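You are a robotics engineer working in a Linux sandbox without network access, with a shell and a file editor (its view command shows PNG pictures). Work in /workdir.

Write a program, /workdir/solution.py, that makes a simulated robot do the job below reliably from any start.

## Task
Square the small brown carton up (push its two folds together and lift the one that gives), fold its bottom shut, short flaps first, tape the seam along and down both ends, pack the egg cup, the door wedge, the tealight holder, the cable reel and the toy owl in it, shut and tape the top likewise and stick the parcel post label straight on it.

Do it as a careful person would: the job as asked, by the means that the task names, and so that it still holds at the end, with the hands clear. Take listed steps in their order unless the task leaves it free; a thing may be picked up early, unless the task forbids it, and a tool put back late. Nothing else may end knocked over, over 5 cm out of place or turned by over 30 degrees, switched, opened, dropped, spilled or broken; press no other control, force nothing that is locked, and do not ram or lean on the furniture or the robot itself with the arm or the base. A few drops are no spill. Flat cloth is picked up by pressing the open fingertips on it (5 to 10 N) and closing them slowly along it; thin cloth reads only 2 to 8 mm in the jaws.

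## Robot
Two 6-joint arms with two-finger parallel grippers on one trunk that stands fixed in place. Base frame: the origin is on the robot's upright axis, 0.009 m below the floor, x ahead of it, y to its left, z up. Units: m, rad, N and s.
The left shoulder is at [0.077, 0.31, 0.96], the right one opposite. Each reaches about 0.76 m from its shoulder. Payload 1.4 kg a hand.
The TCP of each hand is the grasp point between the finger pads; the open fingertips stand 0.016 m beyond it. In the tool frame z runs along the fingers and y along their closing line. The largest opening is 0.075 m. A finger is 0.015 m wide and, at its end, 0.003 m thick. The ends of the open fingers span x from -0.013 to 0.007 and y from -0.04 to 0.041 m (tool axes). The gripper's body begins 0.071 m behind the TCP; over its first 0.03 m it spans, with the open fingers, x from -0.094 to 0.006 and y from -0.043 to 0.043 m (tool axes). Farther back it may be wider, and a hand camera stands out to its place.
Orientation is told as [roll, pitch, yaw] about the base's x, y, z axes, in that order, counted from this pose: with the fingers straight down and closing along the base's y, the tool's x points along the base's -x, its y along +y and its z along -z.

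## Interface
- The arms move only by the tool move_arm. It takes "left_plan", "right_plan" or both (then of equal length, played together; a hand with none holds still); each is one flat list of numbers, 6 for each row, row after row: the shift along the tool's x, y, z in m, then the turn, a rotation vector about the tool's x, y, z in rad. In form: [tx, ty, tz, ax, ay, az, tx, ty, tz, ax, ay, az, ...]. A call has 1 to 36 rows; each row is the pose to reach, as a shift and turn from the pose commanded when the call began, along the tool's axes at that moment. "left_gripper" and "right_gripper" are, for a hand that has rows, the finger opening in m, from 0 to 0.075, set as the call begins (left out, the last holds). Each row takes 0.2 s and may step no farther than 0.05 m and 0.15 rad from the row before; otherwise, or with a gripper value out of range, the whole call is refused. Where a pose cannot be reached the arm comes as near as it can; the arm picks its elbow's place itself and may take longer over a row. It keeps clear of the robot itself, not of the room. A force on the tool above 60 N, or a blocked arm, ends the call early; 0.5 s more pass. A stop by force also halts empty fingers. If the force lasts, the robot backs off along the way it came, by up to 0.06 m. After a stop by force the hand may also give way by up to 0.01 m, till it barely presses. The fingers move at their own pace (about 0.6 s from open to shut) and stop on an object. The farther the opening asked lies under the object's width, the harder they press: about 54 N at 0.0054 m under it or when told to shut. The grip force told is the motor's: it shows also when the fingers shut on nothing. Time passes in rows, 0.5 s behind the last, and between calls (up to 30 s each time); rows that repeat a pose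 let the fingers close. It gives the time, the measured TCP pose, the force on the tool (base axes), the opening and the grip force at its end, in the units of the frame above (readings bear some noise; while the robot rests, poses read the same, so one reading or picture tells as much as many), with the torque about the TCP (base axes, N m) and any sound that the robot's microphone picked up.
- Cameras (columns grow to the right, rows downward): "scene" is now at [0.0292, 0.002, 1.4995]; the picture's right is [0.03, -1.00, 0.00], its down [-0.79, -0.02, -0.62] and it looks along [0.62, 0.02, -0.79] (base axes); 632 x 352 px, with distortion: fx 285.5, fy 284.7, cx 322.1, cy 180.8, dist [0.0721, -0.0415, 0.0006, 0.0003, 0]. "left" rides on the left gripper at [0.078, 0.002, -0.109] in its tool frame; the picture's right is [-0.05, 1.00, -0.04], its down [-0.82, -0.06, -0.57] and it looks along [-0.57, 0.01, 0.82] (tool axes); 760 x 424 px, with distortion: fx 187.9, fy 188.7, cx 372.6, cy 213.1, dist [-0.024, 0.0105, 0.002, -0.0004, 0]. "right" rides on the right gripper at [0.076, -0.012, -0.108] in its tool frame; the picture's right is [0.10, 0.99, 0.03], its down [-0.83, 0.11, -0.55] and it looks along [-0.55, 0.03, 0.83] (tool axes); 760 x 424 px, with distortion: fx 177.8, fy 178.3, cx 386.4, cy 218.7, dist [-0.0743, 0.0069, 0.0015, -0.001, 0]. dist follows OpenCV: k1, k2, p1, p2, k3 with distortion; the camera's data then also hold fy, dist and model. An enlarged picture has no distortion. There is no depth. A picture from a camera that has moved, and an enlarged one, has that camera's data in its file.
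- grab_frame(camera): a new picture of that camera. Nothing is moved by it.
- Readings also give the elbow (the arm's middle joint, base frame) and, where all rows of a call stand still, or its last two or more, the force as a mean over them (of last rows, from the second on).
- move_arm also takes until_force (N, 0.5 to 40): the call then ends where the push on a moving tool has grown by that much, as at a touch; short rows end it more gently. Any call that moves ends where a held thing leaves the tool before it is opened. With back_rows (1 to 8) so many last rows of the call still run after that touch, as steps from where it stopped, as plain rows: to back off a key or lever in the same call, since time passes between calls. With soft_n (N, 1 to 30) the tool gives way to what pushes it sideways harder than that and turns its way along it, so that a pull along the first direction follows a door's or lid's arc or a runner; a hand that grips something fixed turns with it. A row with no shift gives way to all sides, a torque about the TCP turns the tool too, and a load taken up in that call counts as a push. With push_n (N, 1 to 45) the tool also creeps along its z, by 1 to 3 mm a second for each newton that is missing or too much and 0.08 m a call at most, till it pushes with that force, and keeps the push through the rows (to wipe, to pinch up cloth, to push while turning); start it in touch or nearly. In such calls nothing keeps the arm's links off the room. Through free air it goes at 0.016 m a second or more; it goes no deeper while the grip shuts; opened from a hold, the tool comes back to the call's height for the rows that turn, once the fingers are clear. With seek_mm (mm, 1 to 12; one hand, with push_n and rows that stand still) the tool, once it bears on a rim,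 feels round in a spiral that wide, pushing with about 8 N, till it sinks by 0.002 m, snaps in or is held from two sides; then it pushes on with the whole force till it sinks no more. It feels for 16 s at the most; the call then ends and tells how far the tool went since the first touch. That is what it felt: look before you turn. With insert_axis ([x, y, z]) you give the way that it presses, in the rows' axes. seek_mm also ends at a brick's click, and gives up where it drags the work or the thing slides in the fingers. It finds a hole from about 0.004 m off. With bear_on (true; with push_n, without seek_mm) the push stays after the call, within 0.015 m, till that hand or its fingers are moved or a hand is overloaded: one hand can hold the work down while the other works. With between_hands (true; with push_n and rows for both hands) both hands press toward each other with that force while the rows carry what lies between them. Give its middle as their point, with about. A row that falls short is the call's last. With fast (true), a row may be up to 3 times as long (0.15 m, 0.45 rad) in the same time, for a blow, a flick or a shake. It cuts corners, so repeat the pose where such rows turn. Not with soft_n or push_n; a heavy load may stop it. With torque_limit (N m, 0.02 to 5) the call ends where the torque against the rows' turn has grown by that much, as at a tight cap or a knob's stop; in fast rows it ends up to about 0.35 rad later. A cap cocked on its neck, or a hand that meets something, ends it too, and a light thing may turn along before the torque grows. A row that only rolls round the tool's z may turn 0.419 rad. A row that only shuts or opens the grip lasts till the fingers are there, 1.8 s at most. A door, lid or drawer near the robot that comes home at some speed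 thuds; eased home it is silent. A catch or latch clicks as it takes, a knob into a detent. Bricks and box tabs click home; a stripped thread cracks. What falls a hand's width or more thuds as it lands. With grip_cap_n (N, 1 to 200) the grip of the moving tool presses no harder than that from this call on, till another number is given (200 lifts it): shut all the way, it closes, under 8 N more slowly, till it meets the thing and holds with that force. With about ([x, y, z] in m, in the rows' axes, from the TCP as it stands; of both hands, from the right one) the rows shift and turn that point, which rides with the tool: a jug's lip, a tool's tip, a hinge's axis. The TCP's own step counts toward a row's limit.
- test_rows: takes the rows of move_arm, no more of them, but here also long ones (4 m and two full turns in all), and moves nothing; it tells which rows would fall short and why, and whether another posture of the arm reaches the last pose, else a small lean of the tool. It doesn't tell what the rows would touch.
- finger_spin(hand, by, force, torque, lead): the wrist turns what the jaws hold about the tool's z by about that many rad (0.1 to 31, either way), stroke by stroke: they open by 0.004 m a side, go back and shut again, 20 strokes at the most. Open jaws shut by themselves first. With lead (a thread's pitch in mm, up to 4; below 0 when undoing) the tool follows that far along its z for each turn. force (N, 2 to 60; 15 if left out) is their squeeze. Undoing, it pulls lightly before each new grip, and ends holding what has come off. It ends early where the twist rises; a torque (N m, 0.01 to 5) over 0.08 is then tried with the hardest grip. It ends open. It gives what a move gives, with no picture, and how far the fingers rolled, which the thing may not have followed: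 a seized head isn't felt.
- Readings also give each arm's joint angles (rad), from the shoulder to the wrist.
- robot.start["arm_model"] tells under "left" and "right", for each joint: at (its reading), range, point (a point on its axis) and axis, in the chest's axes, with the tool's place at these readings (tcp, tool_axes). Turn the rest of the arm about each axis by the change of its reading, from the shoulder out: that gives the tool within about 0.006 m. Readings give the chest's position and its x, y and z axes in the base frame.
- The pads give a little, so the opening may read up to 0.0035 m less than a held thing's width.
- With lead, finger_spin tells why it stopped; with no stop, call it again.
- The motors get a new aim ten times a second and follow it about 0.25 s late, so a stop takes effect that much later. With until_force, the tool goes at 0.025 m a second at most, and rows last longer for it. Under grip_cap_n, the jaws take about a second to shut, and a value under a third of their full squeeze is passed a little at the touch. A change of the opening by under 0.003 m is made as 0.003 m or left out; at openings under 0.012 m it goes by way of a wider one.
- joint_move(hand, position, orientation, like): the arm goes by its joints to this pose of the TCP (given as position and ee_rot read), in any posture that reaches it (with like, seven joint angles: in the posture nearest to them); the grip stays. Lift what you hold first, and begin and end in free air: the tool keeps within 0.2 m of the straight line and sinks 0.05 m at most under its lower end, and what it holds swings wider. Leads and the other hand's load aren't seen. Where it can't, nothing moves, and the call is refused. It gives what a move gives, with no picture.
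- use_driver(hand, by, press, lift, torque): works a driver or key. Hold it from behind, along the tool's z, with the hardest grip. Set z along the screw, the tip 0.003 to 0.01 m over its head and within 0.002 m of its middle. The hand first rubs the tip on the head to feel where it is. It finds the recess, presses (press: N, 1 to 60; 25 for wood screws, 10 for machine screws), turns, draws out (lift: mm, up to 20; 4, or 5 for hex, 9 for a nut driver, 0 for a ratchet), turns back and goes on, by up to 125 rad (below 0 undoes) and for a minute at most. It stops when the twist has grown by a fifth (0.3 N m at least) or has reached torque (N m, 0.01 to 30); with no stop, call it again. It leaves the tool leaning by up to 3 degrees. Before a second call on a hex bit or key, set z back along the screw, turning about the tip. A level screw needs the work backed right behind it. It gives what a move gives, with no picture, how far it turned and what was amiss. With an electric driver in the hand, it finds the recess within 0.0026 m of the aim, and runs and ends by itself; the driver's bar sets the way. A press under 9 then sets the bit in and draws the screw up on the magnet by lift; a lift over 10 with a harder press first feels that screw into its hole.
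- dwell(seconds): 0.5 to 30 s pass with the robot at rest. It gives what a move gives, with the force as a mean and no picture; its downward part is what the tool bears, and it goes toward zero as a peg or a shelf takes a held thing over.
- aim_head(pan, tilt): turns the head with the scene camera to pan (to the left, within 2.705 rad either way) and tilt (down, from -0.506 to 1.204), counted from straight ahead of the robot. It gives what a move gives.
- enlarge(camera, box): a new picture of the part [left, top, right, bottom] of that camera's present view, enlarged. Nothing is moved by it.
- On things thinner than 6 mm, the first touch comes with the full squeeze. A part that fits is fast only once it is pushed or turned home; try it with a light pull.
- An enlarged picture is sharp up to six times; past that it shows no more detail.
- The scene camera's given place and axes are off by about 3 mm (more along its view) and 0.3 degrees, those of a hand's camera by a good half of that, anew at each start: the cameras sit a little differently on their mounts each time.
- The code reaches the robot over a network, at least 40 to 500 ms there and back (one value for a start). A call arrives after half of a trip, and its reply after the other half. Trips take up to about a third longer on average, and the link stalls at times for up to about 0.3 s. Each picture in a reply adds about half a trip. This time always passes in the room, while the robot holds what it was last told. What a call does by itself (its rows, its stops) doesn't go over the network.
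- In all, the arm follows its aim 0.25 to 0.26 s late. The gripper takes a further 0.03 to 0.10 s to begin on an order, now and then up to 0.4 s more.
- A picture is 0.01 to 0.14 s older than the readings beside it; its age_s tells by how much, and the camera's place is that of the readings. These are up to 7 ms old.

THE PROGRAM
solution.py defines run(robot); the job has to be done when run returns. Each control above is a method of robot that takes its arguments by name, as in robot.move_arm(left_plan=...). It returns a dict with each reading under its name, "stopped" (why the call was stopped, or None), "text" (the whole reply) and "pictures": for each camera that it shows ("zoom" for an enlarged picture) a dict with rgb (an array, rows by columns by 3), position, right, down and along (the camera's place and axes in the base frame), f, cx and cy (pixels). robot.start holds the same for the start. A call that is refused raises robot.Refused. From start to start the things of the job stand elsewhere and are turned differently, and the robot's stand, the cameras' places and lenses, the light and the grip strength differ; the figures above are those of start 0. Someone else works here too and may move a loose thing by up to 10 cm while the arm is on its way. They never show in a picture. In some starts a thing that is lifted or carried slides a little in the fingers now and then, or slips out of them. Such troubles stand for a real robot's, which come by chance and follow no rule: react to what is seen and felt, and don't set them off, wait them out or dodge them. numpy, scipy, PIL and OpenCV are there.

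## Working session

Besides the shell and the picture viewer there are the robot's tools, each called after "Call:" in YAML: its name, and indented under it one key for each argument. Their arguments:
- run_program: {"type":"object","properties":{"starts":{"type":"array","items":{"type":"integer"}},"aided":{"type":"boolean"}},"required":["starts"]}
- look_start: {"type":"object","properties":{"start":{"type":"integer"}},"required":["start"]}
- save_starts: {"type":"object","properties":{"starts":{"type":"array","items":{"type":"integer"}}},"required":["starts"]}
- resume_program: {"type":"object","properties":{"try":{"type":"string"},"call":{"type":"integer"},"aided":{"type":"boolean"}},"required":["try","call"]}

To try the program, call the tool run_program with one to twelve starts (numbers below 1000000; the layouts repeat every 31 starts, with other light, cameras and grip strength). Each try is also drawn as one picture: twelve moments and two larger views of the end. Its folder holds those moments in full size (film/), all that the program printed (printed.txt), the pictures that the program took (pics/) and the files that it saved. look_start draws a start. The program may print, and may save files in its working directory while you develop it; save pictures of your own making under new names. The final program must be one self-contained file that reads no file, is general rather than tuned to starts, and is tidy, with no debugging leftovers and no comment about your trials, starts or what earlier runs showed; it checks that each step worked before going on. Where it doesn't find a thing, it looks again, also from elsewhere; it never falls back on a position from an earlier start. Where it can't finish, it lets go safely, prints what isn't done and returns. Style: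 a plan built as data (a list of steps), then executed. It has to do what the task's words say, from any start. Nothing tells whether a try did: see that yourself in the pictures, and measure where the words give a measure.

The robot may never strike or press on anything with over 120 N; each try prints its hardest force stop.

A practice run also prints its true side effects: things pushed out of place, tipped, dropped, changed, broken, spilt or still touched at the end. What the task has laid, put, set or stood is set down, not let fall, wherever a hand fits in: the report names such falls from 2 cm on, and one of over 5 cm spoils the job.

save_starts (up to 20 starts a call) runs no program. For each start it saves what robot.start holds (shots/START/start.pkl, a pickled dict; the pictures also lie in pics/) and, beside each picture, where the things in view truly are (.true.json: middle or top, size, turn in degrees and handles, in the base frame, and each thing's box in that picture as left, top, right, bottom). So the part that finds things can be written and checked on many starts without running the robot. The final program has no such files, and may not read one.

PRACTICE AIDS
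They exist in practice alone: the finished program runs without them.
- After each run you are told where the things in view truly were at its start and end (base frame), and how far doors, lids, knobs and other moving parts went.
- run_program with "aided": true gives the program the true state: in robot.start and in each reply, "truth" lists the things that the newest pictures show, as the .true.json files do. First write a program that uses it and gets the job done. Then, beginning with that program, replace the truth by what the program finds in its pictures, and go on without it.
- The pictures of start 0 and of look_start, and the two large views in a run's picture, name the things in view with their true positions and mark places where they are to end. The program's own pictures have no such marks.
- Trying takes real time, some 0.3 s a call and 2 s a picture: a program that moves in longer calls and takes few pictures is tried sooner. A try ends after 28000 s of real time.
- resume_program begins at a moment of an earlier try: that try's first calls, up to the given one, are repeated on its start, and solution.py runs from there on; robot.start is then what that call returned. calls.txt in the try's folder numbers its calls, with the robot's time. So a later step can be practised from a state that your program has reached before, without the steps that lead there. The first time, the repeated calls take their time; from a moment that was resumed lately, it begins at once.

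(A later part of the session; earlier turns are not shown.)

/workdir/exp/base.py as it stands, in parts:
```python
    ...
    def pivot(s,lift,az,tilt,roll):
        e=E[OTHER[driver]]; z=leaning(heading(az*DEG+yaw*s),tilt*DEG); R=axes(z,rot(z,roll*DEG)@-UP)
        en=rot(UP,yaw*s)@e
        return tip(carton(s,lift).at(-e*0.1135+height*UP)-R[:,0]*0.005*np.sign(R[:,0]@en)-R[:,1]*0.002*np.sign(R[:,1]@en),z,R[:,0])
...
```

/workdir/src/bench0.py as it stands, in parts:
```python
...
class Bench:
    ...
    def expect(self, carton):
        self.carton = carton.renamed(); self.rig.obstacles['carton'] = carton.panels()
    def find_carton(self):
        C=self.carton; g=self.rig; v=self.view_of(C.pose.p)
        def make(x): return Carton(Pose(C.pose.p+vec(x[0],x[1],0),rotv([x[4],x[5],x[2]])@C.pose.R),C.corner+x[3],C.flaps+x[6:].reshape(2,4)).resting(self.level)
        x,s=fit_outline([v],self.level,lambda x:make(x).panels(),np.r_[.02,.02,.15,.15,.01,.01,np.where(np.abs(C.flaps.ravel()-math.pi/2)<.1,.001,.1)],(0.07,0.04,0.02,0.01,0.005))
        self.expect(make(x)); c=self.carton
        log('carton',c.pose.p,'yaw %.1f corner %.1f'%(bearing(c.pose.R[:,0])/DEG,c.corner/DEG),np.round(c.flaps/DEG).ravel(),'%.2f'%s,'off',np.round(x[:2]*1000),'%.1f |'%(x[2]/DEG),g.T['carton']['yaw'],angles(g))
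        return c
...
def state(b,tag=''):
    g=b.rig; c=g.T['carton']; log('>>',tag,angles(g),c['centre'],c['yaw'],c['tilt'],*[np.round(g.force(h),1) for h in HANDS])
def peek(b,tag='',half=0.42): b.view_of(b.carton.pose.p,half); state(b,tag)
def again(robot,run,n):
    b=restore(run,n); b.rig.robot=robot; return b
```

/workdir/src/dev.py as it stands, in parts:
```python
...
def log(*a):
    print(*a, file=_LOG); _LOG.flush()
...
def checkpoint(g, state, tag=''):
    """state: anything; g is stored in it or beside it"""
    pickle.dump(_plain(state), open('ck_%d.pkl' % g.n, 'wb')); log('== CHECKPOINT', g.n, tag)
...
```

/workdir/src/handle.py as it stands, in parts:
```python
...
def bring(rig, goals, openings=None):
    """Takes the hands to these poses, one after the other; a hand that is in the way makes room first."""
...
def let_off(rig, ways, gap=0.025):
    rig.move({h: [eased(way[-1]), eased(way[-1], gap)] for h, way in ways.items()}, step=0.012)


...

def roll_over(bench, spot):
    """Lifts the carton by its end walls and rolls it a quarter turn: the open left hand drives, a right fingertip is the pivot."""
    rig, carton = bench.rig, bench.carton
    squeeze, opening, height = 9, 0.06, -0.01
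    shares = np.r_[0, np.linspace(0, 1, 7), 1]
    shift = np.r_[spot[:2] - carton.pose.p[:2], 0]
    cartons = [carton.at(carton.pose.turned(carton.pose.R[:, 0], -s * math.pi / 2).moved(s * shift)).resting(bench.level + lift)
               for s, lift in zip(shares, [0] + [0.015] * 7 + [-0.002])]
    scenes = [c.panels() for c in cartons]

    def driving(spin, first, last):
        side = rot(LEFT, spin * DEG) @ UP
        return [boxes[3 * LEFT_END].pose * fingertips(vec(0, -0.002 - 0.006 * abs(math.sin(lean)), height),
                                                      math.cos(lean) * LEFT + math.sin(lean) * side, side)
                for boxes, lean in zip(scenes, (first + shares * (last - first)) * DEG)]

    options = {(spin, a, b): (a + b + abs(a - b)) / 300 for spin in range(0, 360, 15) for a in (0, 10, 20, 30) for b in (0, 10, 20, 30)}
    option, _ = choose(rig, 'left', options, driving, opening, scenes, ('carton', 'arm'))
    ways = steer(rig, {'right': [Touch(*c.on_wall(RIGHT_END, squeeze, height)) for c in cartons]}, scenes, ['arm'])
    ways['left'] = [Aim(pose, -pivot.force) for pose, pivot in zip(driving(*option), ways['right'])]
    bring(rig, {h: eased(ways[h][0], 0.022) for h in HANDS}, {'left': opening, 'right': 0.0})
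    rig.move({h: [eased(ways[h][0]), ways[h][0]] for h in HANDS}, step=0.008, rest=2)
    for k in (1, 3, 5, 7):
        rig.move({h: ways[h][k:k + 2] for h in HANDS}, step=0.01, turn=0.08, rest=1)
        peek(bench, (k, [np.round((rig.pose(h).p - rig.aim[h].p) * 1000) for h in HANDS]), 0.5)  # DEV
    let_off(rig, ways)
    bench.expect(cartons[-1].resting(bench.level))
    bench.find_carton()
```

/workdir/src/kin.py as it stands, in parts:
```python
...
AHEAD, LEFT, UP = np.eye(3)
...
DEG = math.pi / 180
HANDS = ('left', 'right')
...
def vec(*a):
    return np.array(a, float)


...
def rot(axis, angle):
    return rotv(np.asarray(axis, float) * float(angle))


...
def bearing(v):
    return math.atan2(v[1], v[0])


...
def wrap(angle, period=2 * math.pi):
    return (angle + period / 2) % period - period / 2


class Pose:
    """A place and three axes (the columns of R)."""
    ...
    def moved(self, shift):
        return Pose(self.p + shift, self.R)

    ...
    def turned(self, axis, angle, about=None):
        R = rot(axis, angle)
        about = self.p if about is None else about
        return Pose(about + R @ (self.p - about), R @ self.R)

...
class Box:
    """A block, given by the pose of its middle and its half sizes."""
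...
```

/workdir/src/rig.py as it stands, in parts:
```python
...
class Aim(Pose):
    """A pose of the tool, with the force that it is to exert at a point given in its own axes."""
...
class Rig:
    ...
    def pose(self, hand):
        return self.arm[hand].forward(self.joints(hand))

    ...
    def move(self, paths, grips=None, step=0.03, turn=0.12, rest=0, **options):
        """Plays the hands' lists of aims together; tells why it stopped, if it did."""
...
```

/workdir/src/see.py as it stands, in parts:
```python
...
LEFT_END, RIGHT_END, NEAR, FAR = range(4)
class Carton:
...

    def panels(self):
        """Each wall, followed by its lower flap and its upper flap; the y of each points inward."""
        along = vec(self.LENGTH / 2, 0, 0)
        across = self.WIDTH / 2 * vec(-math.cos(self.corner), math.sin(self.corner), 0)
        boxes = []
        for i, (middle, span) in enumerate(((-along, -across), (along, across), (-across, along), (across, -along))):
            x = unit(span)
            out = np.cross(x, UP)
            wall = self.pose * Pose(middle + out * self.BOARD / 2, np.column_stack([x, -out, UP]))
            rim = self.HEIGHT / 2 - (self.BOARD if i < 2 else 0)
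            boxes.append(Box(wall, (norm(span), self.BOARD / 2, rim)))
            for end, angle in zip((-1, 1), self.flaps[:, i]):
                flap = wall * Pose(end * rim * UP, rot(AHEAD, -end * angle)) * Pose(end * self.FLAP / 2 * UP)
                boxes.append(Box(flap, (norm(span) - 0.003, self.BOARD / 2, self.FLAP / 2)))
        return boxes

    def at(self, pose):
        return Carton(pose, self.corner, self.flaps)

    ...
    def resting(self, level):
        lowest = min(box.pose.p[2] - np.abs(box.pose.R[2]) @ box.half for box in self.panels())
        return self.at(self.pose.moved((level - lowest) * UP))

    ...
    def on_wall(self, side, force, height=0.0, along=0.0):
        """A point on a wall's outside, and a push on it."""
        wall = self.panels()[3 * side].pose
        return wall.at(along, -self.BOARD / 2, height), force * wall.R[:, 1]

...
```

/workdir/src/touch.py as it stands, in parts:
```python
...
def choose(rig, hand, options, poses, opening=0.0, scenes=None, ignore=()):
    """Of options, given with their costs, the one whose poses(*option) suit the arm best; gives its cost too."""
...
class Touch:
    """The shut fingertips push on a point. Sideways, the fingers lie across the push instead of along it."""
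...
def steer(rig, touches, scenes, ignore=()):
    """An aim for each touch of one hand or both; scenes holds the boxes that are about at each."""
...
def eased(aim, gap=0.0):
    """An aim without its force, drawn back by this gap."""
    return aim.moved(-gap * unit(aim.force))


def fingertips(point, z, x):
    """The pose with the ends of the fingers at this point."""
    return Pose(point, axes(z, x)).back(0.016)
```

View /workdir/tmp/a.png

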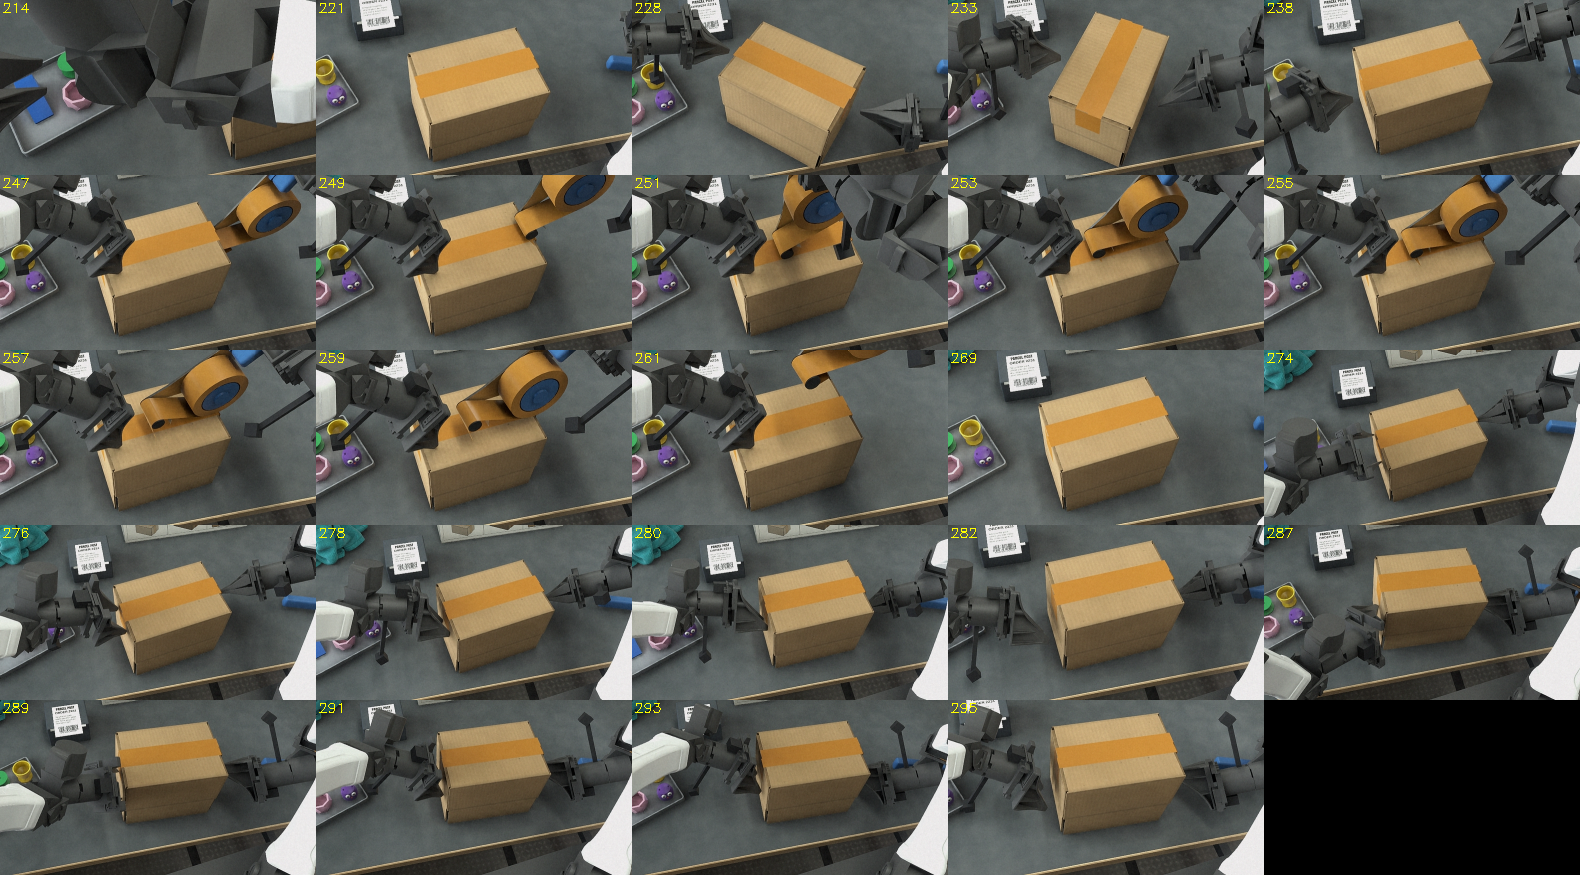

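```bash
cd /workdir
cat > lg <<'EOF'
#!/bin/bash
# lg [run] [width] : the log without plain calls (A=1 keeps the flap angles)
d=$(ls -d runs/${1:-}* | tail -1); echo $d; grep -v '^#[0-9]* [a-z_]* t=\|^     [lr] ' $d/log.txt | if [ -z "$A" ]; then sed -E 's/ ?\b[a-z]{2,3}:-?[0-9]+\??//g'; else cat; fi | tr -s ' ' | cut -c1-${2:-200}
EOF
cat > exp/e15.py <<'EOF'
def run(robot):
    b=again(robot,'039',269); g=b.rig
    for F,h,op in ((9,-0.025,0),(14,-0.025,0),(20,-0.025,0),(9,-0.025,0.03),(14,-0.025,0.03)):
        C=b.find_carton(); cs=[C,C.at(C.pose.moved(0.04*UP))]
        W=steer(g,{k:[Touch(*C.on_wall(s,F,h))] for s,k in enumerate(HANDS)},[C.panels()])
        log(W)
        bring(g,{k:eased(W[k][0],0.03) for k in HANDS},{k:op for k in HANDS})
        g.move({k:[eased(W[k][0]),W[k][0]] for k in HANDS},step=0.008,rest=2)
        for z in (0,0.015,0.03,0.045,0.0):
            g.move({k:Aim(W[k][0].moved(z*UP),W[k][0].force) for k in HANDS},step=0.008,rest=1)
            state(b,(F,op,z,[np.round((g.pose(k).p-g.aim[k].p)*1000) for k in HANDS]))
        let_off(g,W)
EOF
./mk e15; python3 src/fake.py 039 269 | tail -3
```

```text
steer {'left': array([0.]), 'right': array([0.])}
{'left': [[0.3960 -0.0597 0.8492 | -77.0 0.0 -3.6]], 'right': [[0.3964 -0.3186 0.8525 | 61.1 -19.9 -8.9]]}
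sim 80 s, cpu 1 s
```

Call:
resume_program:
  try: "039_start6"
  call: 269
  aided: true

```text
start 6: the program ran to its end; ended at 934 s after 52 calls; force stops 0; side effects: none; picture: runs/040_start6/film.png
truly, at the start (base frame, m): small brown carton middle [0.425, -0.142, 0.747], turned -108.0 degrees; egg cup middle [0.553, 0.073, 0.771], turned -117.0 degrees; small brown carton inside top [0.382, -0.128, 0.823], turned -108.0 degrees; door wedge middle [0.495, 0.215, 0.765], turned -164.0 degrees; tealight holder middle [0.479, 0.135, 0.765], turned 154.0 degrees; cable reel middle [0.552, 0.139, 0.762], turned 97.0 degrees; toy owl middle [0.485, 0.058, 0.77], turned -80.0 degrees; parcel post label middle [0.663, -0.077, 0.82], turned -96.0 degrees; small brown carton left bottom flap middle [0.354, -0.083, 0.753], turned to 0.0 degrees (shut 90.0, open 0.0); small brown carton front bottom flap middle [0.34, -0.115, 0.747], turned to 0.0 degrees (shut 90.0, open 0.0); small brown carton left wall middle [0.435, -0.108, 0.753], turned to 2.0 degrees (shut 90.0, open 0.0); small brown carton back bottom flap middle [0.295, -0.258, 0.756], turned to 0.0 degrees (shut 90.0, open 0.0); small brown carton back wall middle [0.379, -0.285, 0.756], turned to 178.0 degrees (shut 90.0, open 0.0); small brown carton right bottom flap middle [0.288, -0.292, 0.749], turned to -0.0 degrees (shut 90.0, open 0.0); small brown carton left top flap middle [0.516, -0.134, 0.753], turned to 0.0 degrees (shut 90.0, open 0.0); small brown carton front top flap middle [0.509, -0.168, 0.747], turned to 0.0 degrees (shut 90.0, open 0.0)
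truly, at the end (base frame, m): small brown carton middle [0.491, -0.191, 0.871], turned 87.0 degrees; egg cup middle [0.555, 0.074, 0.771], turned -117.0 degrees; small brown carton inside top [0.414, -0.188, 0.916], turned 87.0 degrees; door wedge middle [0.497, 0.215, 0.765], turned -164.0 degrees; tealight holder middle [0.481, 0.135, 0.765], turned 155.0 degrees; cable reel middle [0.554, 0.14, 0.762], turned 97.0 degrees; toy owl middle [0.488, 0.058, 0.77], turned -80.0 degrees; parcel post label middle [0.663, -0.077, 0.82], turned -96.0 degrees; small brown carton left wall middle [0.409, -0.298, 0.871], turned to 89.1 degrees (shut 90.0, open 0.0); small brown carton right wall middle [0.42, -0.075, 0.871], turned to 89.1 degrees (shut 90.0, open 0.0); small brown carton right top flap middle [0.42, -0.075, 0.786], turned to 0.0 degrees (shut 90.0, open 0.0); small brown carton left top flap middle [0.409, -0.298, 0.786], turned to -0.0 degrees (shut 90.0, open 0.0); small brown carton left bottom flap middle [0.411, -0.26, 0.914], turned to 96.1 degrees (shut 90.0, open 0.0); small brown carton right bottom flap middle [0.418, -0.113, 0.916], turned to 93.6 degrees (shut 90.0, open 0.0); small brown carton back wall middle [0.338, -0.182, 0.871], turned to 90.9 degrees (shut 90.0, open 0.0); small brown carton back bottom flap middle [0.376, -0.184, 0.922], turned to 90.4 degrees (shut 90.0, open 0.0)
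truly, parts that move: small brown carton left bottom flap turns from 90 (shut) to 0 (open) degrees: 0 at the start, 0 to 96.5 on the way, 96.1 at the end; small brown carton front bottom flap turns from 90 (shut) to 0 (open) degrees: 0 at the start, 0 to 90.6 on the way, 90.5 at the end; small brown carton left wall turns from 90 (shut) to 0 (open) degrees: 2 at the start, 2 to 89.1 on the way, 89.1 at the end; small brown carton back bottom flap turns from 90 (shut) to 0 (open) degrees: 0 at the start, 0 to 90.6 on the way, 90.4 at the end; small brown carton back wall turns from 90 (shut) to 0 (open) degrees: 178 at the start, 90.9 to 178 on the way, 90.9 at the end; small brown carton right bottom flap turns from 90 (shut) to 0 (open) degrees: -0 at the start, -0 to 94.2 on the way, 93.6 at the end; small brown carton left top flap turns from 90 (shut) to 0 (open) degrees: 0 at the start, 0 to 0 on the way, -0 at the end; small brown carton front top flap turns from 90 (shut) to 0 (open) degrees: 0 at the start, 0 to 0.9 on the way, 0.6 at the end
```

```bash
cd /workdir && ./lg | sed 's/array//g'
```

```text
runs/040_start6
carton [ 0.3977 -0.1899 0.872 ] yaw -88.9 corner 90.7 [-0. 1. 1. -1. 90. 90. 90. 90.] 0.64 off [ 0. -0.] -0.0 | 91.0
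steer {'left': ([0.]), 'right': ([0.])}
{'left': [[0.3962 -0.0598 0.8490 | -0.0 -77.0 -93.6]], 'right': [[0.3966 -0.3187 0.8524 | -36.9 55.4 -151.9]]}
>> (9, 0, 0, [([-1., 1., 3.]), ([-2., 0., -2.])]) [0.476, -0.189, 0.871] 91.0 90 [ 0.2 -9.8 -0.9] [ 0.8 9.6 -0.3]
>> (9, 0, 0.015, [([ -5., 2., -11.]), ([-1., 1., -4.])]) [0.475, -0.187, 0.871] 92.0 90 [ 0.2 -8.7 0.2] [-0.3 9.1 0.2]
>> (9, 0, 0.03, [([ -6., 2., -13.]), ([-2., 2., -6.])]) [0.474, -0.186, 0.883] 92.0 90 [ 0.2 -8.8 0.5] [-0.8 8.6 0.6]
>> (9, 0, 0.045, [([ -6., 2., -11.]), ([-2., 2., -5.])]) [0.474, -0.186, 0.899] 93.0 90 [ 0.2 -8.8 0.5] [-0.7 8.6 0.5]
>> (9, 0, 0.0, [([-2., -0., 3.]), ([ 3., -1., 4.])]) [0.478, -0.188, 0.871] 93.0 90 [ 0.7 -9.2 1.5] [-0.9 8.7 0.1]
carton [ 0.401 -0.1909 0.8721] yaw -87.6 corner 90.7 [-0. 0. 0. -1. 90. 90. 90. 90.] 0.74 off [ 3. -1.] 1.3 | 93.0
steer {'left': ([0.]), 'right': ([0.1])}
{'left': [[0.3970 -0.0609 0.8492 | -58.9 -64.2 -32.1]], 'right': [[0.4027 -0.3196 0.8526 | 61.1 19.9 -30.2]]}
>> (14, 0, 0, [([-0., -0., 4.]), ([-1., -0., -3.])]) [0.48, -0.19, 0.871] 92.0 90 [ 0.3 -14. -0.7] [ 0.2 14.2 0. ]
>> (14, 0, 0.015, [([ -2., 1., -10.]), ([-2., 1., -6.])]) [0.478, -0.189, 0.872] 91.0 90 [ 0.2 -13.7 -0.5] [-0.6 13.7 0.4]
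>> (14, 0, 0.03, [([ -0., 2., -11.]), ([-2., 1., -6.])]) [0.478, -0.19, 0.883] 91.0 90 [ -0.2 -13.4 -0.5] [-0.8 13.6 0.6]
>> (14, 0, 0.045, [([ -1., 2., -14.]), ([-4., 3., -5.])]) [0.477, -0.189, 0.897] 90.0 90 [ -0.5 -13.1 -0.6] [-0.4 13.2 0.6]
>> (14, 0, 0.0, [([2., 0., 4.]), ([-1., 0., 1.])]) [0.48, -0.191, 0.871] 90.0 90 [ 0.2 -13.8 0.7] [ 1. 13.9 -0.2]
carton [ 0.4018 -0.191 0.8722] yaw -89.7 corner 90.7 [-0. 1. 0. -1. 90. 90. 90. 90.] 0.73 off [ 1. -0.] -2.0 | 91.0
steer {'left': ([0.]), 'right': ([0.])}
{'left': [[0.4021 -0.0609 0.8492 | -71.9 -43.5 -16.3]], 'right': [[0.3992 -0.3198 0.8526 | 61.1 -19.9 -8.9]]}
>> (20, 0, 0, [([ 4., -2., 5.]), ([-5., 4., -2.])]) [0.482, -0.196, 0.871] 87.0 90 [ -1.2 -18.1 -0.7] [ 0.8 19.1 0.5]
>> (20, 0, 0.015, [([ 9., -2., -2.]), ([-8., 6., -8.])]) [0.482, -0.198, 0.879] 85.0 90 [ -2.1 -17.3 -0.8] [ 0.5 18.6 1.3]
>> (20, 0, 0.03, [([10., -1., -4.]), ([-9., 6., -7.])]) [0.482, -0.199, 0.895] 84.0 91 [ -2.4 -17.4 -1. ] [ 1.5 18.8 0.9]
>> (20, 0, 0.045, [([10., -1., -6.]), ([-9., 6., -6.])]) [0.483, -0.199, 0.908] 84.0 90 [ -2.5 -17.2 -1. ] [ 1.5 18.8 0.7]
>> (20, 0, 0.0, [([17., -3., 14.]), ([-8., 6., 1.])]) [0.486, -0.203, 0.878] 83.0 91 [ -2. -17.9 -0.3] [ 1.4 18.6 0.4]
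carton [ 0.4028 -0.1905 0.8724] yaw -94.5 corner 90.9 [-1. 2. 0. -1. 90. 90. 90. 90.] 0.72 off [1. 1.] -4.9 | 86.0
steer {'left': ([0.]), 'right': ([0.])}
{'left': [[0.4131 -0.0608 0.8489 | -71.9 -43.5 -16.3]], 'right': [[0.3899 -0.3190 0.8533 | -36.9 55.4 -151.9]]}
>> (9, 0.03, 0, [([1., 3., 4.]), ([ 0., -5., -3.])]) [0.483, -0.197, 0.871] 85.0 90 [ -0.7 -10.8 0.1] [ 2.1 11.5 -0.4]
>> (9, 0.03, 0.015, [([ -1., 5., -11.]), ([-0., -4., -6.])]) [0.482, -0.196, 0.872] 85.0 90 [ -0.9 -11. -0.1] [ 1.7 11.1 -0.1]
>> (9, 0.03, 0.03, [([ -2., 6., -11.]), ([ 1., -4., -6.])]) [0.482, -0.195, 0.882] 85.0 90 [ -0.8 -11.1 0.1] [ 0.9 10.6 0.3]
>> (9, 0.03, 0.045, [([ -3., 6., -12.]), ([ 0., -2., -7.])]) [0.481, -0.195, 0.896] 85.0 90 [ -0.8 -11.1 0. ] [ 0.8 10.2 0.5]
>> (9, 0.03, 0.0, [([-0., 4., 4.]), ([ 3., -5., 1.])]) [0.484, -0.196, 0.871] 85.0 90 [ -0.2 -11.4 1. ] [ 1.1 10.7 0. ]
carton [ 0.4071 -0.1885 0.8723] yaw -95.6 corner 90.8 [-1. 2. -0. -1. 90. 90. 90. 90.] 0.69 off [4. 2.] -1.0 | 85.0
steer {'left': ([0.]), 'right': ([0.])}
{'left': [[0.4196 -0.0591 0.8489 | -58.9 -64.2 -32.1]], 'right': [[0.3921 -0.3168 0.8532 | -36.9 55.4 -151.9]]}
>> (14, 0.03, 0, [([-0., 3., 4.]), ([ 0., -3., -2.])]) [0.487, -0.196, 0.871] 84.0 90 [ -1.5 -15.6 -1.5] [ 2.3 15.7 -0.2]
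>> (14, 0.03, 0.015, [([ -2., 4., -11.]), ([-0., -3., -4.])]) [0.488, -0.193, 0.872] 85.0 90 [ -1.9 -15.2 -2.2] [ 2.1 15.5 -0. ]
>> (14, 0.03, 0.03, [([ -5., 5., -12.]), ([-0., -2., -4.])]) [0.487, -0.191, 0.885] 86.0 89 [ -1.5 -15.4 -1.2] [ 1.4 15. 0.4]
>> (14, 0.03, 0.045, [([ -7., 6., -17.]), ([-0., -1., -3.])]) [0.486, -0.189, 0.896] 87.0 88 [ -1.4 -15.6 -1.2] [ 0.4 14.5 0.6]
>> (14, 0.03, 0.0, [([-4., 3., 4.]), ([ 5., -4., 11.])]) [0.49, -0.19, 0.871] 87.0 90 [ -0.6 -16.1 0. ] [ 1.1 14.9 -1.4]
```

```bash
cd /workdir && python3 - <<'EOF'
s=open('src/handle.py').read()
s=s.replace("squeeze, opening, height = 9, 0.06, -0.01","squeeze, opening, height = 12, 0.07, -0.01")
s=s.replace("[0] + [0.015] * 7 + [-0.002])]","(0, 0.055, 0.045, 0.04, 0.035, 0.03, 0.03, 0.03, -0.006))]")
s=s.replace("for spin in range(0, 360, 15) for a in (0, 10, 20, 30) for b in (0, 10, 20, 30)}","for spin in range(0, 360, 15) if abs(wrap(spin, 180)) <= 45\n               for a in (0, 10, 20, 30) for b in (0, 10, 20, 30)}")
open('src/handle.py','w').write(s)
EOF
cat > exp/e15.py <<'EOF'
def run(robot):
    b=again(robot,'039',269); g=b.rig
    roll_over(b,vec(.39,-.24)); checkpoint(g,b,'lying'); roll_over(b,vec(.39,-.29)); checkpoint(g,b,'over')
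EOF
./mk e15; python3 src/fake.py 039 269 | tail -3
```

```text
steer {'right': array([0.1, 0.1, 0.1, 0.1, 0.1, 0.1, 0.1, 0.1, 0.1])}
== CHECKPOINT 293 over
sim 54 s, cpu 2 s
```

Call:
resume_program:
  try: "039_start6"
  call: 269
  aided: true

```text
start 6: the program ran to its end; ended at 882 s after 26 calls; force stops 0; side effects: none; picture: runs/041_start6/film.png
truly, at the start (base frame, m): small brown carton middle [0.425, -0.142, 0.747], turned -108.0 degrees; egg cup middle [0.553, 0.073, 0.771], turned -117.0 degrees; small brown carton inside top [0.382, -0.128, 0.823], turned -108.0 degrees; door wedge middle [0.495, 0.215, 0.765], turned -164.0 degrees; tealight holder middle [0.479, 0.135, 0.765], turned 154.0 degrees; cable reel middle [0.552, 0.139, 0.762], turned 97.0 degrees; toy owl middle [0.485, 0.058, 0.77], turned -80.0 degrees; parcel post label middle [0.663, -0.077, 0.82], turned -96.0 degrees; small brown carton left bottom flap middle [0.354, -0.083, 0.753], turned to 0.0 degrees (shut 90.0, open 0.0); small brown carton front bottom flap middle [0.34, -0.115, 0.747], turned to 0.0 degrees (shut 90.0, open 0.0); small brown carton left wall middle [0.435, -0.108, 0.753], turned to 2.0 degrees (shut 90.0, open 0.0); small brown carton back bottom flap middle [0.295, -0.258, 0.756], turned to 0.0 degrees (shut 90.0, open 0.0); small brown carton back wall middle [0.379, -0.285, 0.756], turned to 178.0 degrees (shut 90.0, open 0.0); small brown carton right bottom flap middle [0.288, -0.292, 0.749], turned to -0.0 degrees (shut 90.0, open 0.0); small brown carton left top flap middle [0.516, -0.134, 0.753], turned to 0.0 degrees (shut 90.0, open 0.0); small brown carton front top flap middle [0.509, -0.168, 0.747],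 turned to 0.0 degrees (shut 90.0, open 0.0)
truly, at the end (base frame, m): small brown carton middle [0.275, -0.276, 0.797], turned 114.0 degrees; small brown carton inside top [0.345, -0.245, 0.753], turned 114.0 degrees; door wedge middle [0.503, 0.238, 0.765], turned 177.0 degrees; tealight holder middle [0.49, 0.184, 0.765], turned 177.0 degrees; cable reel middle [0.57, 0.149, 0.762], turned 102.0 degrees; toy owl middle [0.484, 0.134, 0.77], turned 85.0 degrees; parcel post label middle [0.663, -0.077, 0.82], turned -96.0 degrees; small brown carton back wall middle [0.415, -0.212, 0.797], turned to 90.9 degrees (shut 90.0, open 0.0); small brown carton left wall middle [0.391, -0.346, 0.797], turned to 89.1 degrees (shut 90.0, open 0.0); small brown carton back bottom flap middle [0.38, -0.227, 0.747], turned to 90.5 degrees (shut 90.0, open 0.0); small brown carton back top flap middle [0.415, -0.212, 0.886], turned to -0.3 degrees (shut 90.0, open 0.0); small brown carton left top flap middle [0.39, -0.346, 0.882], turned to 0.6 degrees (shut 90.0, open 0.0); small brown carton right wall middle [0.3, -0.142, 0.797], turned to 89.1 degrees (shut 90.0, open 0.0); small brown carton right bottom flap middle [0.316, -0.176, 0.753], turned to 93.2 degrees (shut 90.0, open 0.0); small brown carton left bottom flap middle [0.375, -0.311, 0.754], turned to 94.9 degrees (shut 90.0, open 0.0); small brown carton right top flap middle [0.299, -0.141, 0.882], turned to -1.1 degrees (shut 90.0, open 0.0)
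truly, parts that move: small brown carton left bottom flap turns from 90 (shut) to 0 (open) degrees: 0 at the start, 0 to 96.4 on the way, 94.9 at the end; small brown carton front bottom flap turns from 90 (shut) to 0 (open) degrees: 0 at the start, 0 to 90.6 on the way, 90.6 at the end; small brown carton left wall turns from 90 (shut) to 0 (open) degrees: 2 at the start, 2 to 89.1 on the way, 89.1 at the end; small brown carton back bottom flap turns from 90 (shut) to 0 (open) degrees: 0 at the start, 0 to 90.5 on the way, 90.5 at the end; small brown carton back wall turns from 90 (shut) to 0 (open) degrees: 178 at the start, 90.9 to 178 on the way, 90.9 at the end; small brown carton right bottom flap turns from 90 (shut) to 0 (open) degrees: -0 at the start, -0 to 94.2 on the way, 93.2 at the end; small brown carton left top flap turns from 90 (shut) to 0 (open) degrees: 0 at the start, 0 to 0.6 on the way, 0.6 at the end; small brown carton front top flap turns from 90 (shut) to 0 (open) degrees: 0 at the start, 0 to 5.3 on the way, 5.3 at the end
```

```bash
cd /workdir && ./lg | sed 's/array//g'; ./zs - 5 316
```

```text
runs/041_start6
choose left (225, 20, 20) 0.13 [0. 0. 0. 0. 0. 0. 0. 0. 0.]
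steer {'right': ([0., 0., 0., 0., 0., 0., 0., 0., 0.])}
>> (1, [([-23., -8., -9.]), ([ 4., 4., -1.])]) [0.461, -0.177, 0.88] 106.0 90 [ 1.7 -9. 0.4] [-4.4 8.6 1.1]
>> (3, [([-14., -29., 31.]), ([-7., 25., 8.])]) [0.438, -0.169, 0.871] 110.0 90 [-0.8 2.1 0.8] [-1.5 -0.8 -0.1]
>> (5, [([ -1., -32., 57.]), ([-10., 27., 6.])]) [0.437, -0.172, 0.871] 109.0 90 [-0.3 0.2 -4.6] [-0.9 -1.2 -0.1]
>> (7, [([ 24., -40., 118.]), ([-9., 23., 6.])]) [0.456, -0.192, 0.871] 103.0 87 [ -0.4 -3.1 -15.7] [-0.6 1.4 -0.5]
 !! the right forearm leant on something, up to 6 N
carton [ 0.4054 -0.2133 0.8337] yaw -105.8 corner 104.7 [ 1. 2. 1. -4. 90. 90. 90. 90.] 0.16 off [15. 27.] -16.9 | 111.0
== CHECKPOINT 282 lying
choose left (315, 20, 20) 12.79 [12.1 1.3 1.4 0.3 0. 0. 0. 0. 1.1]
steer {'right': ([0. , 0. , 0. , 0. , 0. , 0.1, 0.1, 0.1, 0.1])}
>> (1, [([-29., -26., 23.]), ([-10., 23., -6.])]) [0.393, -0.207, 0.747] 158.0 1 [ 0.1 -1.5 -0.1] [-1.9 -0.9 1.2]
>> (3, [([-19., -30., 39.]), ([-13., 27., -3.])]) [0.389, -0.215, 0.747] 160.0 0 [-0.1 -0.3 -0.5] [-1.8 -1.1 1.1]
>> (5, [([ -2., -35., 65.]), ([-14., 31., 1.])]) [0.392, -0.224, 0.747] 158.0 0 [-0.9 -0.3 -5.1] [-1.1 -0.7 0.6]
>> (7, [([ 10., -44., 117.]), ([-15., 34., 4.])]) [0.399, -0.246, 0.747] 154.0 0 [ -0.6 -1.3 -11.6] [-0.8 -1.1 0.1]
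carton [ 0.3995 -0.241 0.7983] yaw -104.8 corner 80.1 [90. 90. 90. 90. 1. 0. -6. 2.] 0.15 off [10. 49.] 1.0 | 114.0
== CHECKPOINT 295 over
10
```

View /workdir/tmp/a.png

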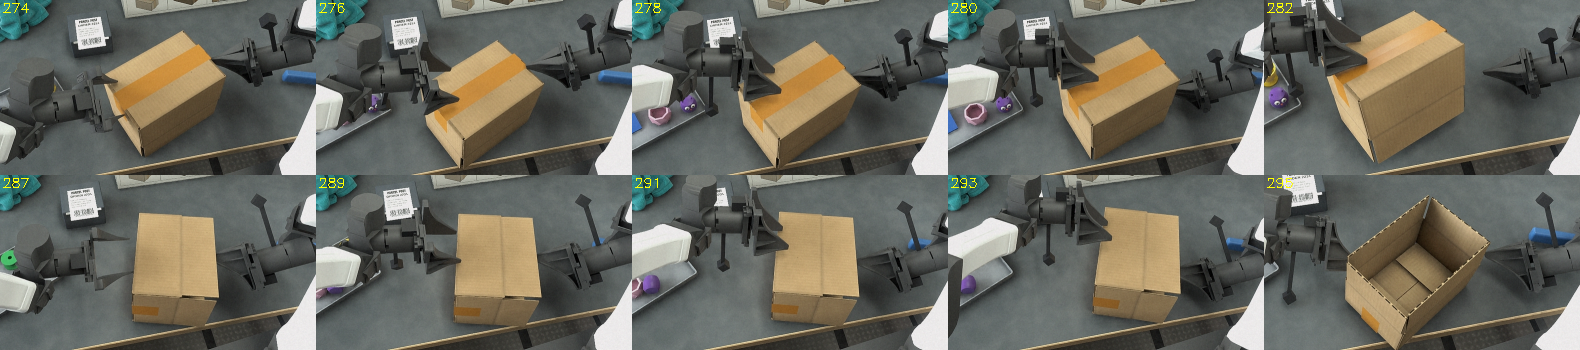

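```bash
cd /workdir && python3 - <<'EOF'
s=open('src/handle.py').read()
a=s.index('def roll_over')
s=s[:a]+'''def roll_over(bench, spot):
    """Lifts the carton by its end walls, between the tips of both open hands, and rolls it a quarter turn away from the robot."""
    rig, carton = bench.rig, bench.carton
    squeeze, opening = 11, 0.06
    shift = np.r_[spot[:2] - carton.pose.p[:2], 0]

    def rolled(angle, share, lift):
        return carton.at(carton.pose.turned(carton.pose.R[:, 0], -angle * DEG).moved(share * shift)).resting(bench.level + lift)

    def holding(side, cartons, spin, toe):
        way = rot(LEFT, spin * DEG) @ UP
        hold = fingertips(vec(0, -0.002 - 0.007 * math.cos(toe * DEG), -0.005),
                          math.cos(toe * DEG) * way + math.sin(toe * DEG) * LEFT, LEFT)
        return [Aim(wall * hold, squeeze * wall.R[:, 1], (0.007, 0, 0.016)) for wall in (c.wall(side) for c in cartons)]

    plans = []
    for angle in (90, 80, 70, 60):
        cartons = [carton] + [rolled(s * angle, s, 0.055 - 0.03 * s ** 0.5) for s in np.linspace(0, 1, 6)]
        cartons.append(carton.at(Pose(rolled(90, 1, -0.006).pose.p, cartons[-1].pose.R)))
        options = {(spin, toe): abs(toe - 25) / 60 for spin in range(0, 360, 10) for toe in (15, 25, 35, 45)}
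        picks = [choose(rig, hand, options, lambda *o: holding(side, cartons, *o), opening,
                        [c.panels() for c in cartons], ('carton', 'arm')) for side, hand in enumerate(HANDS)]
        plans.append((picks[0][1] + picks[1][1] + (90 - angle) / 30,
                      {hand: holding(side, cartons, *picks[side][0]) for side, hand in enumerate(HANDS)}))
    ways = min(plans, key=lambda plan: plan[0])[1]
    bring(rig, {h: eased(ways[h][0], 0.022) for h in HANDS}, dict.fromkeys(HANDS, opening))
    rig.move({h: [eased(ways[h][0]), ways[h][0]] for h in HANDS}, step=0.008, rest=2)
    for k in (0, 2, 4, 6):
        rig.move({h: ways[h][k:k + 2] for h in HANDS}, step=0.01, turn=0.08, rest=1)
        peek(bench, (k, [np.round((rig.pose(h).p - rig.aim[h].p) * 1000) for h in HANDS]), 0.5)  # DEV
    let_off(rig, ways)
    bench.expect(rolled(90, 1, 0))
    bench.find_carton()
'''
open('src/handle.py','w').write(s)
s=open('src/see.py').read()
a=s.index('    def panels'); b=s.index('    def at(self')
s=s[:a]+'''    def wall(self, side):
        """A wall's middle, with y pointing inward."""
        along = vec(self.LENGTH / 2, 0, 0)
        across = self.WIDTH / 2 * vec(-math.cos(self.corner), math.sin(self.corner), 0)
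        middle, span = ((-along, -across), (along, across), (-across, along), (across, -along))[side]
        R = rot(UP, bearing(span))
        return self.pose * Pose(middle - self.BOARD / 2 * R[:, 1], R)

    def panels(self):
        """Each wall, followed by its lower flap and its upper flap."""
        boxes = []
        for side in range(4):
            wall = self.wall(side)
            span, rim = (self.WIDTH / 2, self.HEIGHT / 2 - self.BOARD) if side < 2 else (self.LENGTH / 2, self.HEIGHT / 2)
            boxes.append(Box(wall, (span, self.BOARD / 2, rim)))
            for end, angle in zip((-1, 1), self.flaps[:, side]):
                flap = wall * Pose(end * rim * UP, rot(AHEAD, -end * angle)) * Pose(end * self.FLAP / 2 * UP)
                boxes.append(Box(flap, (span - 0.003, self.BOARD / 2, self.FLAP / 2)))
        return boxes

'''+s[b:]
s=s.replace("wall = self.panels()[3 * side].pose","wall = self.wall(side)")
open('src/see.py','w').write(s)
EOF
./mk e15; python3 src/fake.py 039 269 | tail -23
```

```text
choose left (260, 25) 1187.62 [   2.3    0.     0.9 1000.  1000.  1000.  1000.  1000. ]
choose right (100, 35) 0.64 [0.  0.  0.  0.  0.  0.  0.5 0.1]
choose left (260, 25) 1187.61 [   2.3    0.     0.7 1000.  1000.  1000.  1000.  1000. ]
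choose right (100, 35) 0.21 [0. 0. 0. 0. 0. 0. 0. 0.]
choose left (310, 35) 1150.28 [1000.  1000.  1000.  1000.     1.1    0.1    1.     1. ]
choose right (110, 25) 0.00 [0. 0. 0. 0. 0. 0. 0. 0.]
choose left (300, 35) 1150.26 [1000.  1000.  1000.  1000.     0.3    0.1    1.     1. ]
choose right (110, 25) 0.00 [0. 0. 0. 0. 0. 0. 0. 0.]
sim 0 s, cpu 0 sTraceback (most recent call last):
  File "/workdir/src/fake.py", line 31, in <module>
    try: G['run'](r)
         ~~~~~~~~^^^
  File "/workdir/solution.py", line 1134, in run
    roll_over(b,vec(.39,-.24)); checkpoint(g,b,'lying'); roll_over(b,vec(.39,-.29)); checkpoint(g,b,'over')
    ~~~~~~~~~^^^^^^^^^^^^^^^^^
  File "/workdir/solution.py", line 1040, in roll_over
    bring(rig, {h: eased(ways[h][0], 0.022) for h in HANDS}, dict.fromkeys(HANDS, opening))
    ~~~~~^^^^^^^^^^^^^^^^^^^^^^^^^^^^^^^^^^^^^^^^^^^^^^^^^^^^^^^^^^^^^^^^^^^^^^^^^^^^^^^^^^
  File "/workdir/solution.py", line 966, in bring
    rig.travel(hand, goal, opening)
    ~~~~~~~~~~^^^^^^^^^^^^^^^^^^^^^
  File "/workdir/solution.py", line 392, in travel
    raise Failed('the %s arm cannot reach there' % hand)
<run_path>.Failed: the left arm cannot reach there
```

```bash
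cd /workdir && python3 - <<'EOF'
s=open('src/handle.py').read()
a=s.index('def roll_over')
s=s[:a]+'''def roll_over(bench, spot):
    """Lifts the carton by its end walls and rolls it a quarter turn away from the robot.

    The open right hand lies against its wall like a fork and drives it; a left fingertip is the pivot."""
    rig, carton = bench.rig, bench.carton
    squeeze, opening, height = 9, 0.066, -0.006
    shift = np.r_[spot[:2] - carton.pose.p[:2], 0]

    def rolled(angle, share, lift):
        return carton.at(carton.pose.turned(carton.pose.R[:, 0], -angle * DEG).moved(share * shift)).resting(bench.level + lift)

    def forking(cartons, spin, toe):
        fork = fingertips(vec(0, -0.002 - 0.007 * math.cos(toe * DEG), height),
                          math.cos(toe * DEG) * rot(LEFT, spin * DEG) @ UP + math.sin(toe * DEG) * LEFT, LEFT)
        return [Aim(wall * fork, squeeze * wall.R[:, 1], (0.007, 0, 0.016)) for wall in (c.wall(RIGHT_END) for c in cartons)]

    plans = []
    for angle in (90, 80, 70, 60):
        cartons = [carton] + [rolled(s * angle, s, 0.05 - 0.025 * s ** 0.5) for s in np.linspace(0, 1, 6)]
        cartons.append(carton.at(Pose(rolled(90, 1, -0.006).pose.p, cartons[-1].pose.R)))
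        options = {(spin, toe): abs(toe - 25) / 60 for spin in range(0, 360, 10) for toe in (15, 25, 35, 45)}
        option, cost = choose(rig, 'right', options, lambda *o: forking(cartons, *o), opening,
                              [c.panels() for c in cartons], ('carton', 'arm'))
        plans.append((cost + (90 - angle) / 30, cartons, option))
    _, cartons, option = min(plans, key=lambda plan: plan[0])
    ways = steer(rig, {'left': [Touch(*c.on_wall(LEFT_END, squeeze, height)) for c in cartons]},
                 [c.panels() for c in cartons], ['arm'])
    ways['right'] = forking(cartons, *option)
    bring(rig, {h: eased(ways[h][0], 0.022) for h in HANDS}, {'left': 0.0, 'right': opening})
    rig.move({h: [eased(ways[h][0]), ways[h][0]] for h in HANDS}, step=0.008, rest=2)
    for k in (0, 2, 4, 6):
        rig.move({h: ways[h][k:k + 2] for h in HANDS}, step=0.01, turn=0.08, rest=1)
        peek(bench, (k, [np.round((rig.pose(h).p - rig.aim[h].p) * 1000) for h in HANDS]), 0.5)  # DEV
    let_off(rig, ways)
    bench.expect(rolled(90, 1, 0))
    bench.find_carton()
'''
open('src/handle.py','w').write(s)
EOF
./mk e15; python3 src/fake.py 039 269 | tail -23
```

```text
choose right (100, 35) 0.63 [0.  0.  0.  0.  0.  0.  0.4 0.1]
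choose right (100, 35) 0.21 [0. 0. 0. 0. 0. 0. 0. 0.]
choose right (110, 25) 0.00 [0. 0. 0. 0. 0. 0. 0. 0.]
choose right (110, 25) 0.00 [0. 0. 0. 0. 0. 0. 0. 0.]
steer {'left': array([0., 0., 0., 0., 0., 0., 0., 0.])}
== CHECKPOINT 281 lying
choose right (10, 35) 1.57 [0.2 0.2 0.  0.  0.  0.  1.3 0.7]
choose right (10, 35) 0.46 [0.2 0.2 0.  0.  0.  0.  0.3 0. ]
choose right (10, 35) 0.39 [0.2 0.2 0.  0.  0.  0.  0.  0. ]
choose right (10, 35) 0.39 [0.2 0.2 0.  0.  0.  0.  0.  0. ]
steer {'left': array([0., 0., 0., 0., 0., 0., 0., 0.])}
== CHECKPOINT 293 over
sim 48 s, cpu 2 s
```

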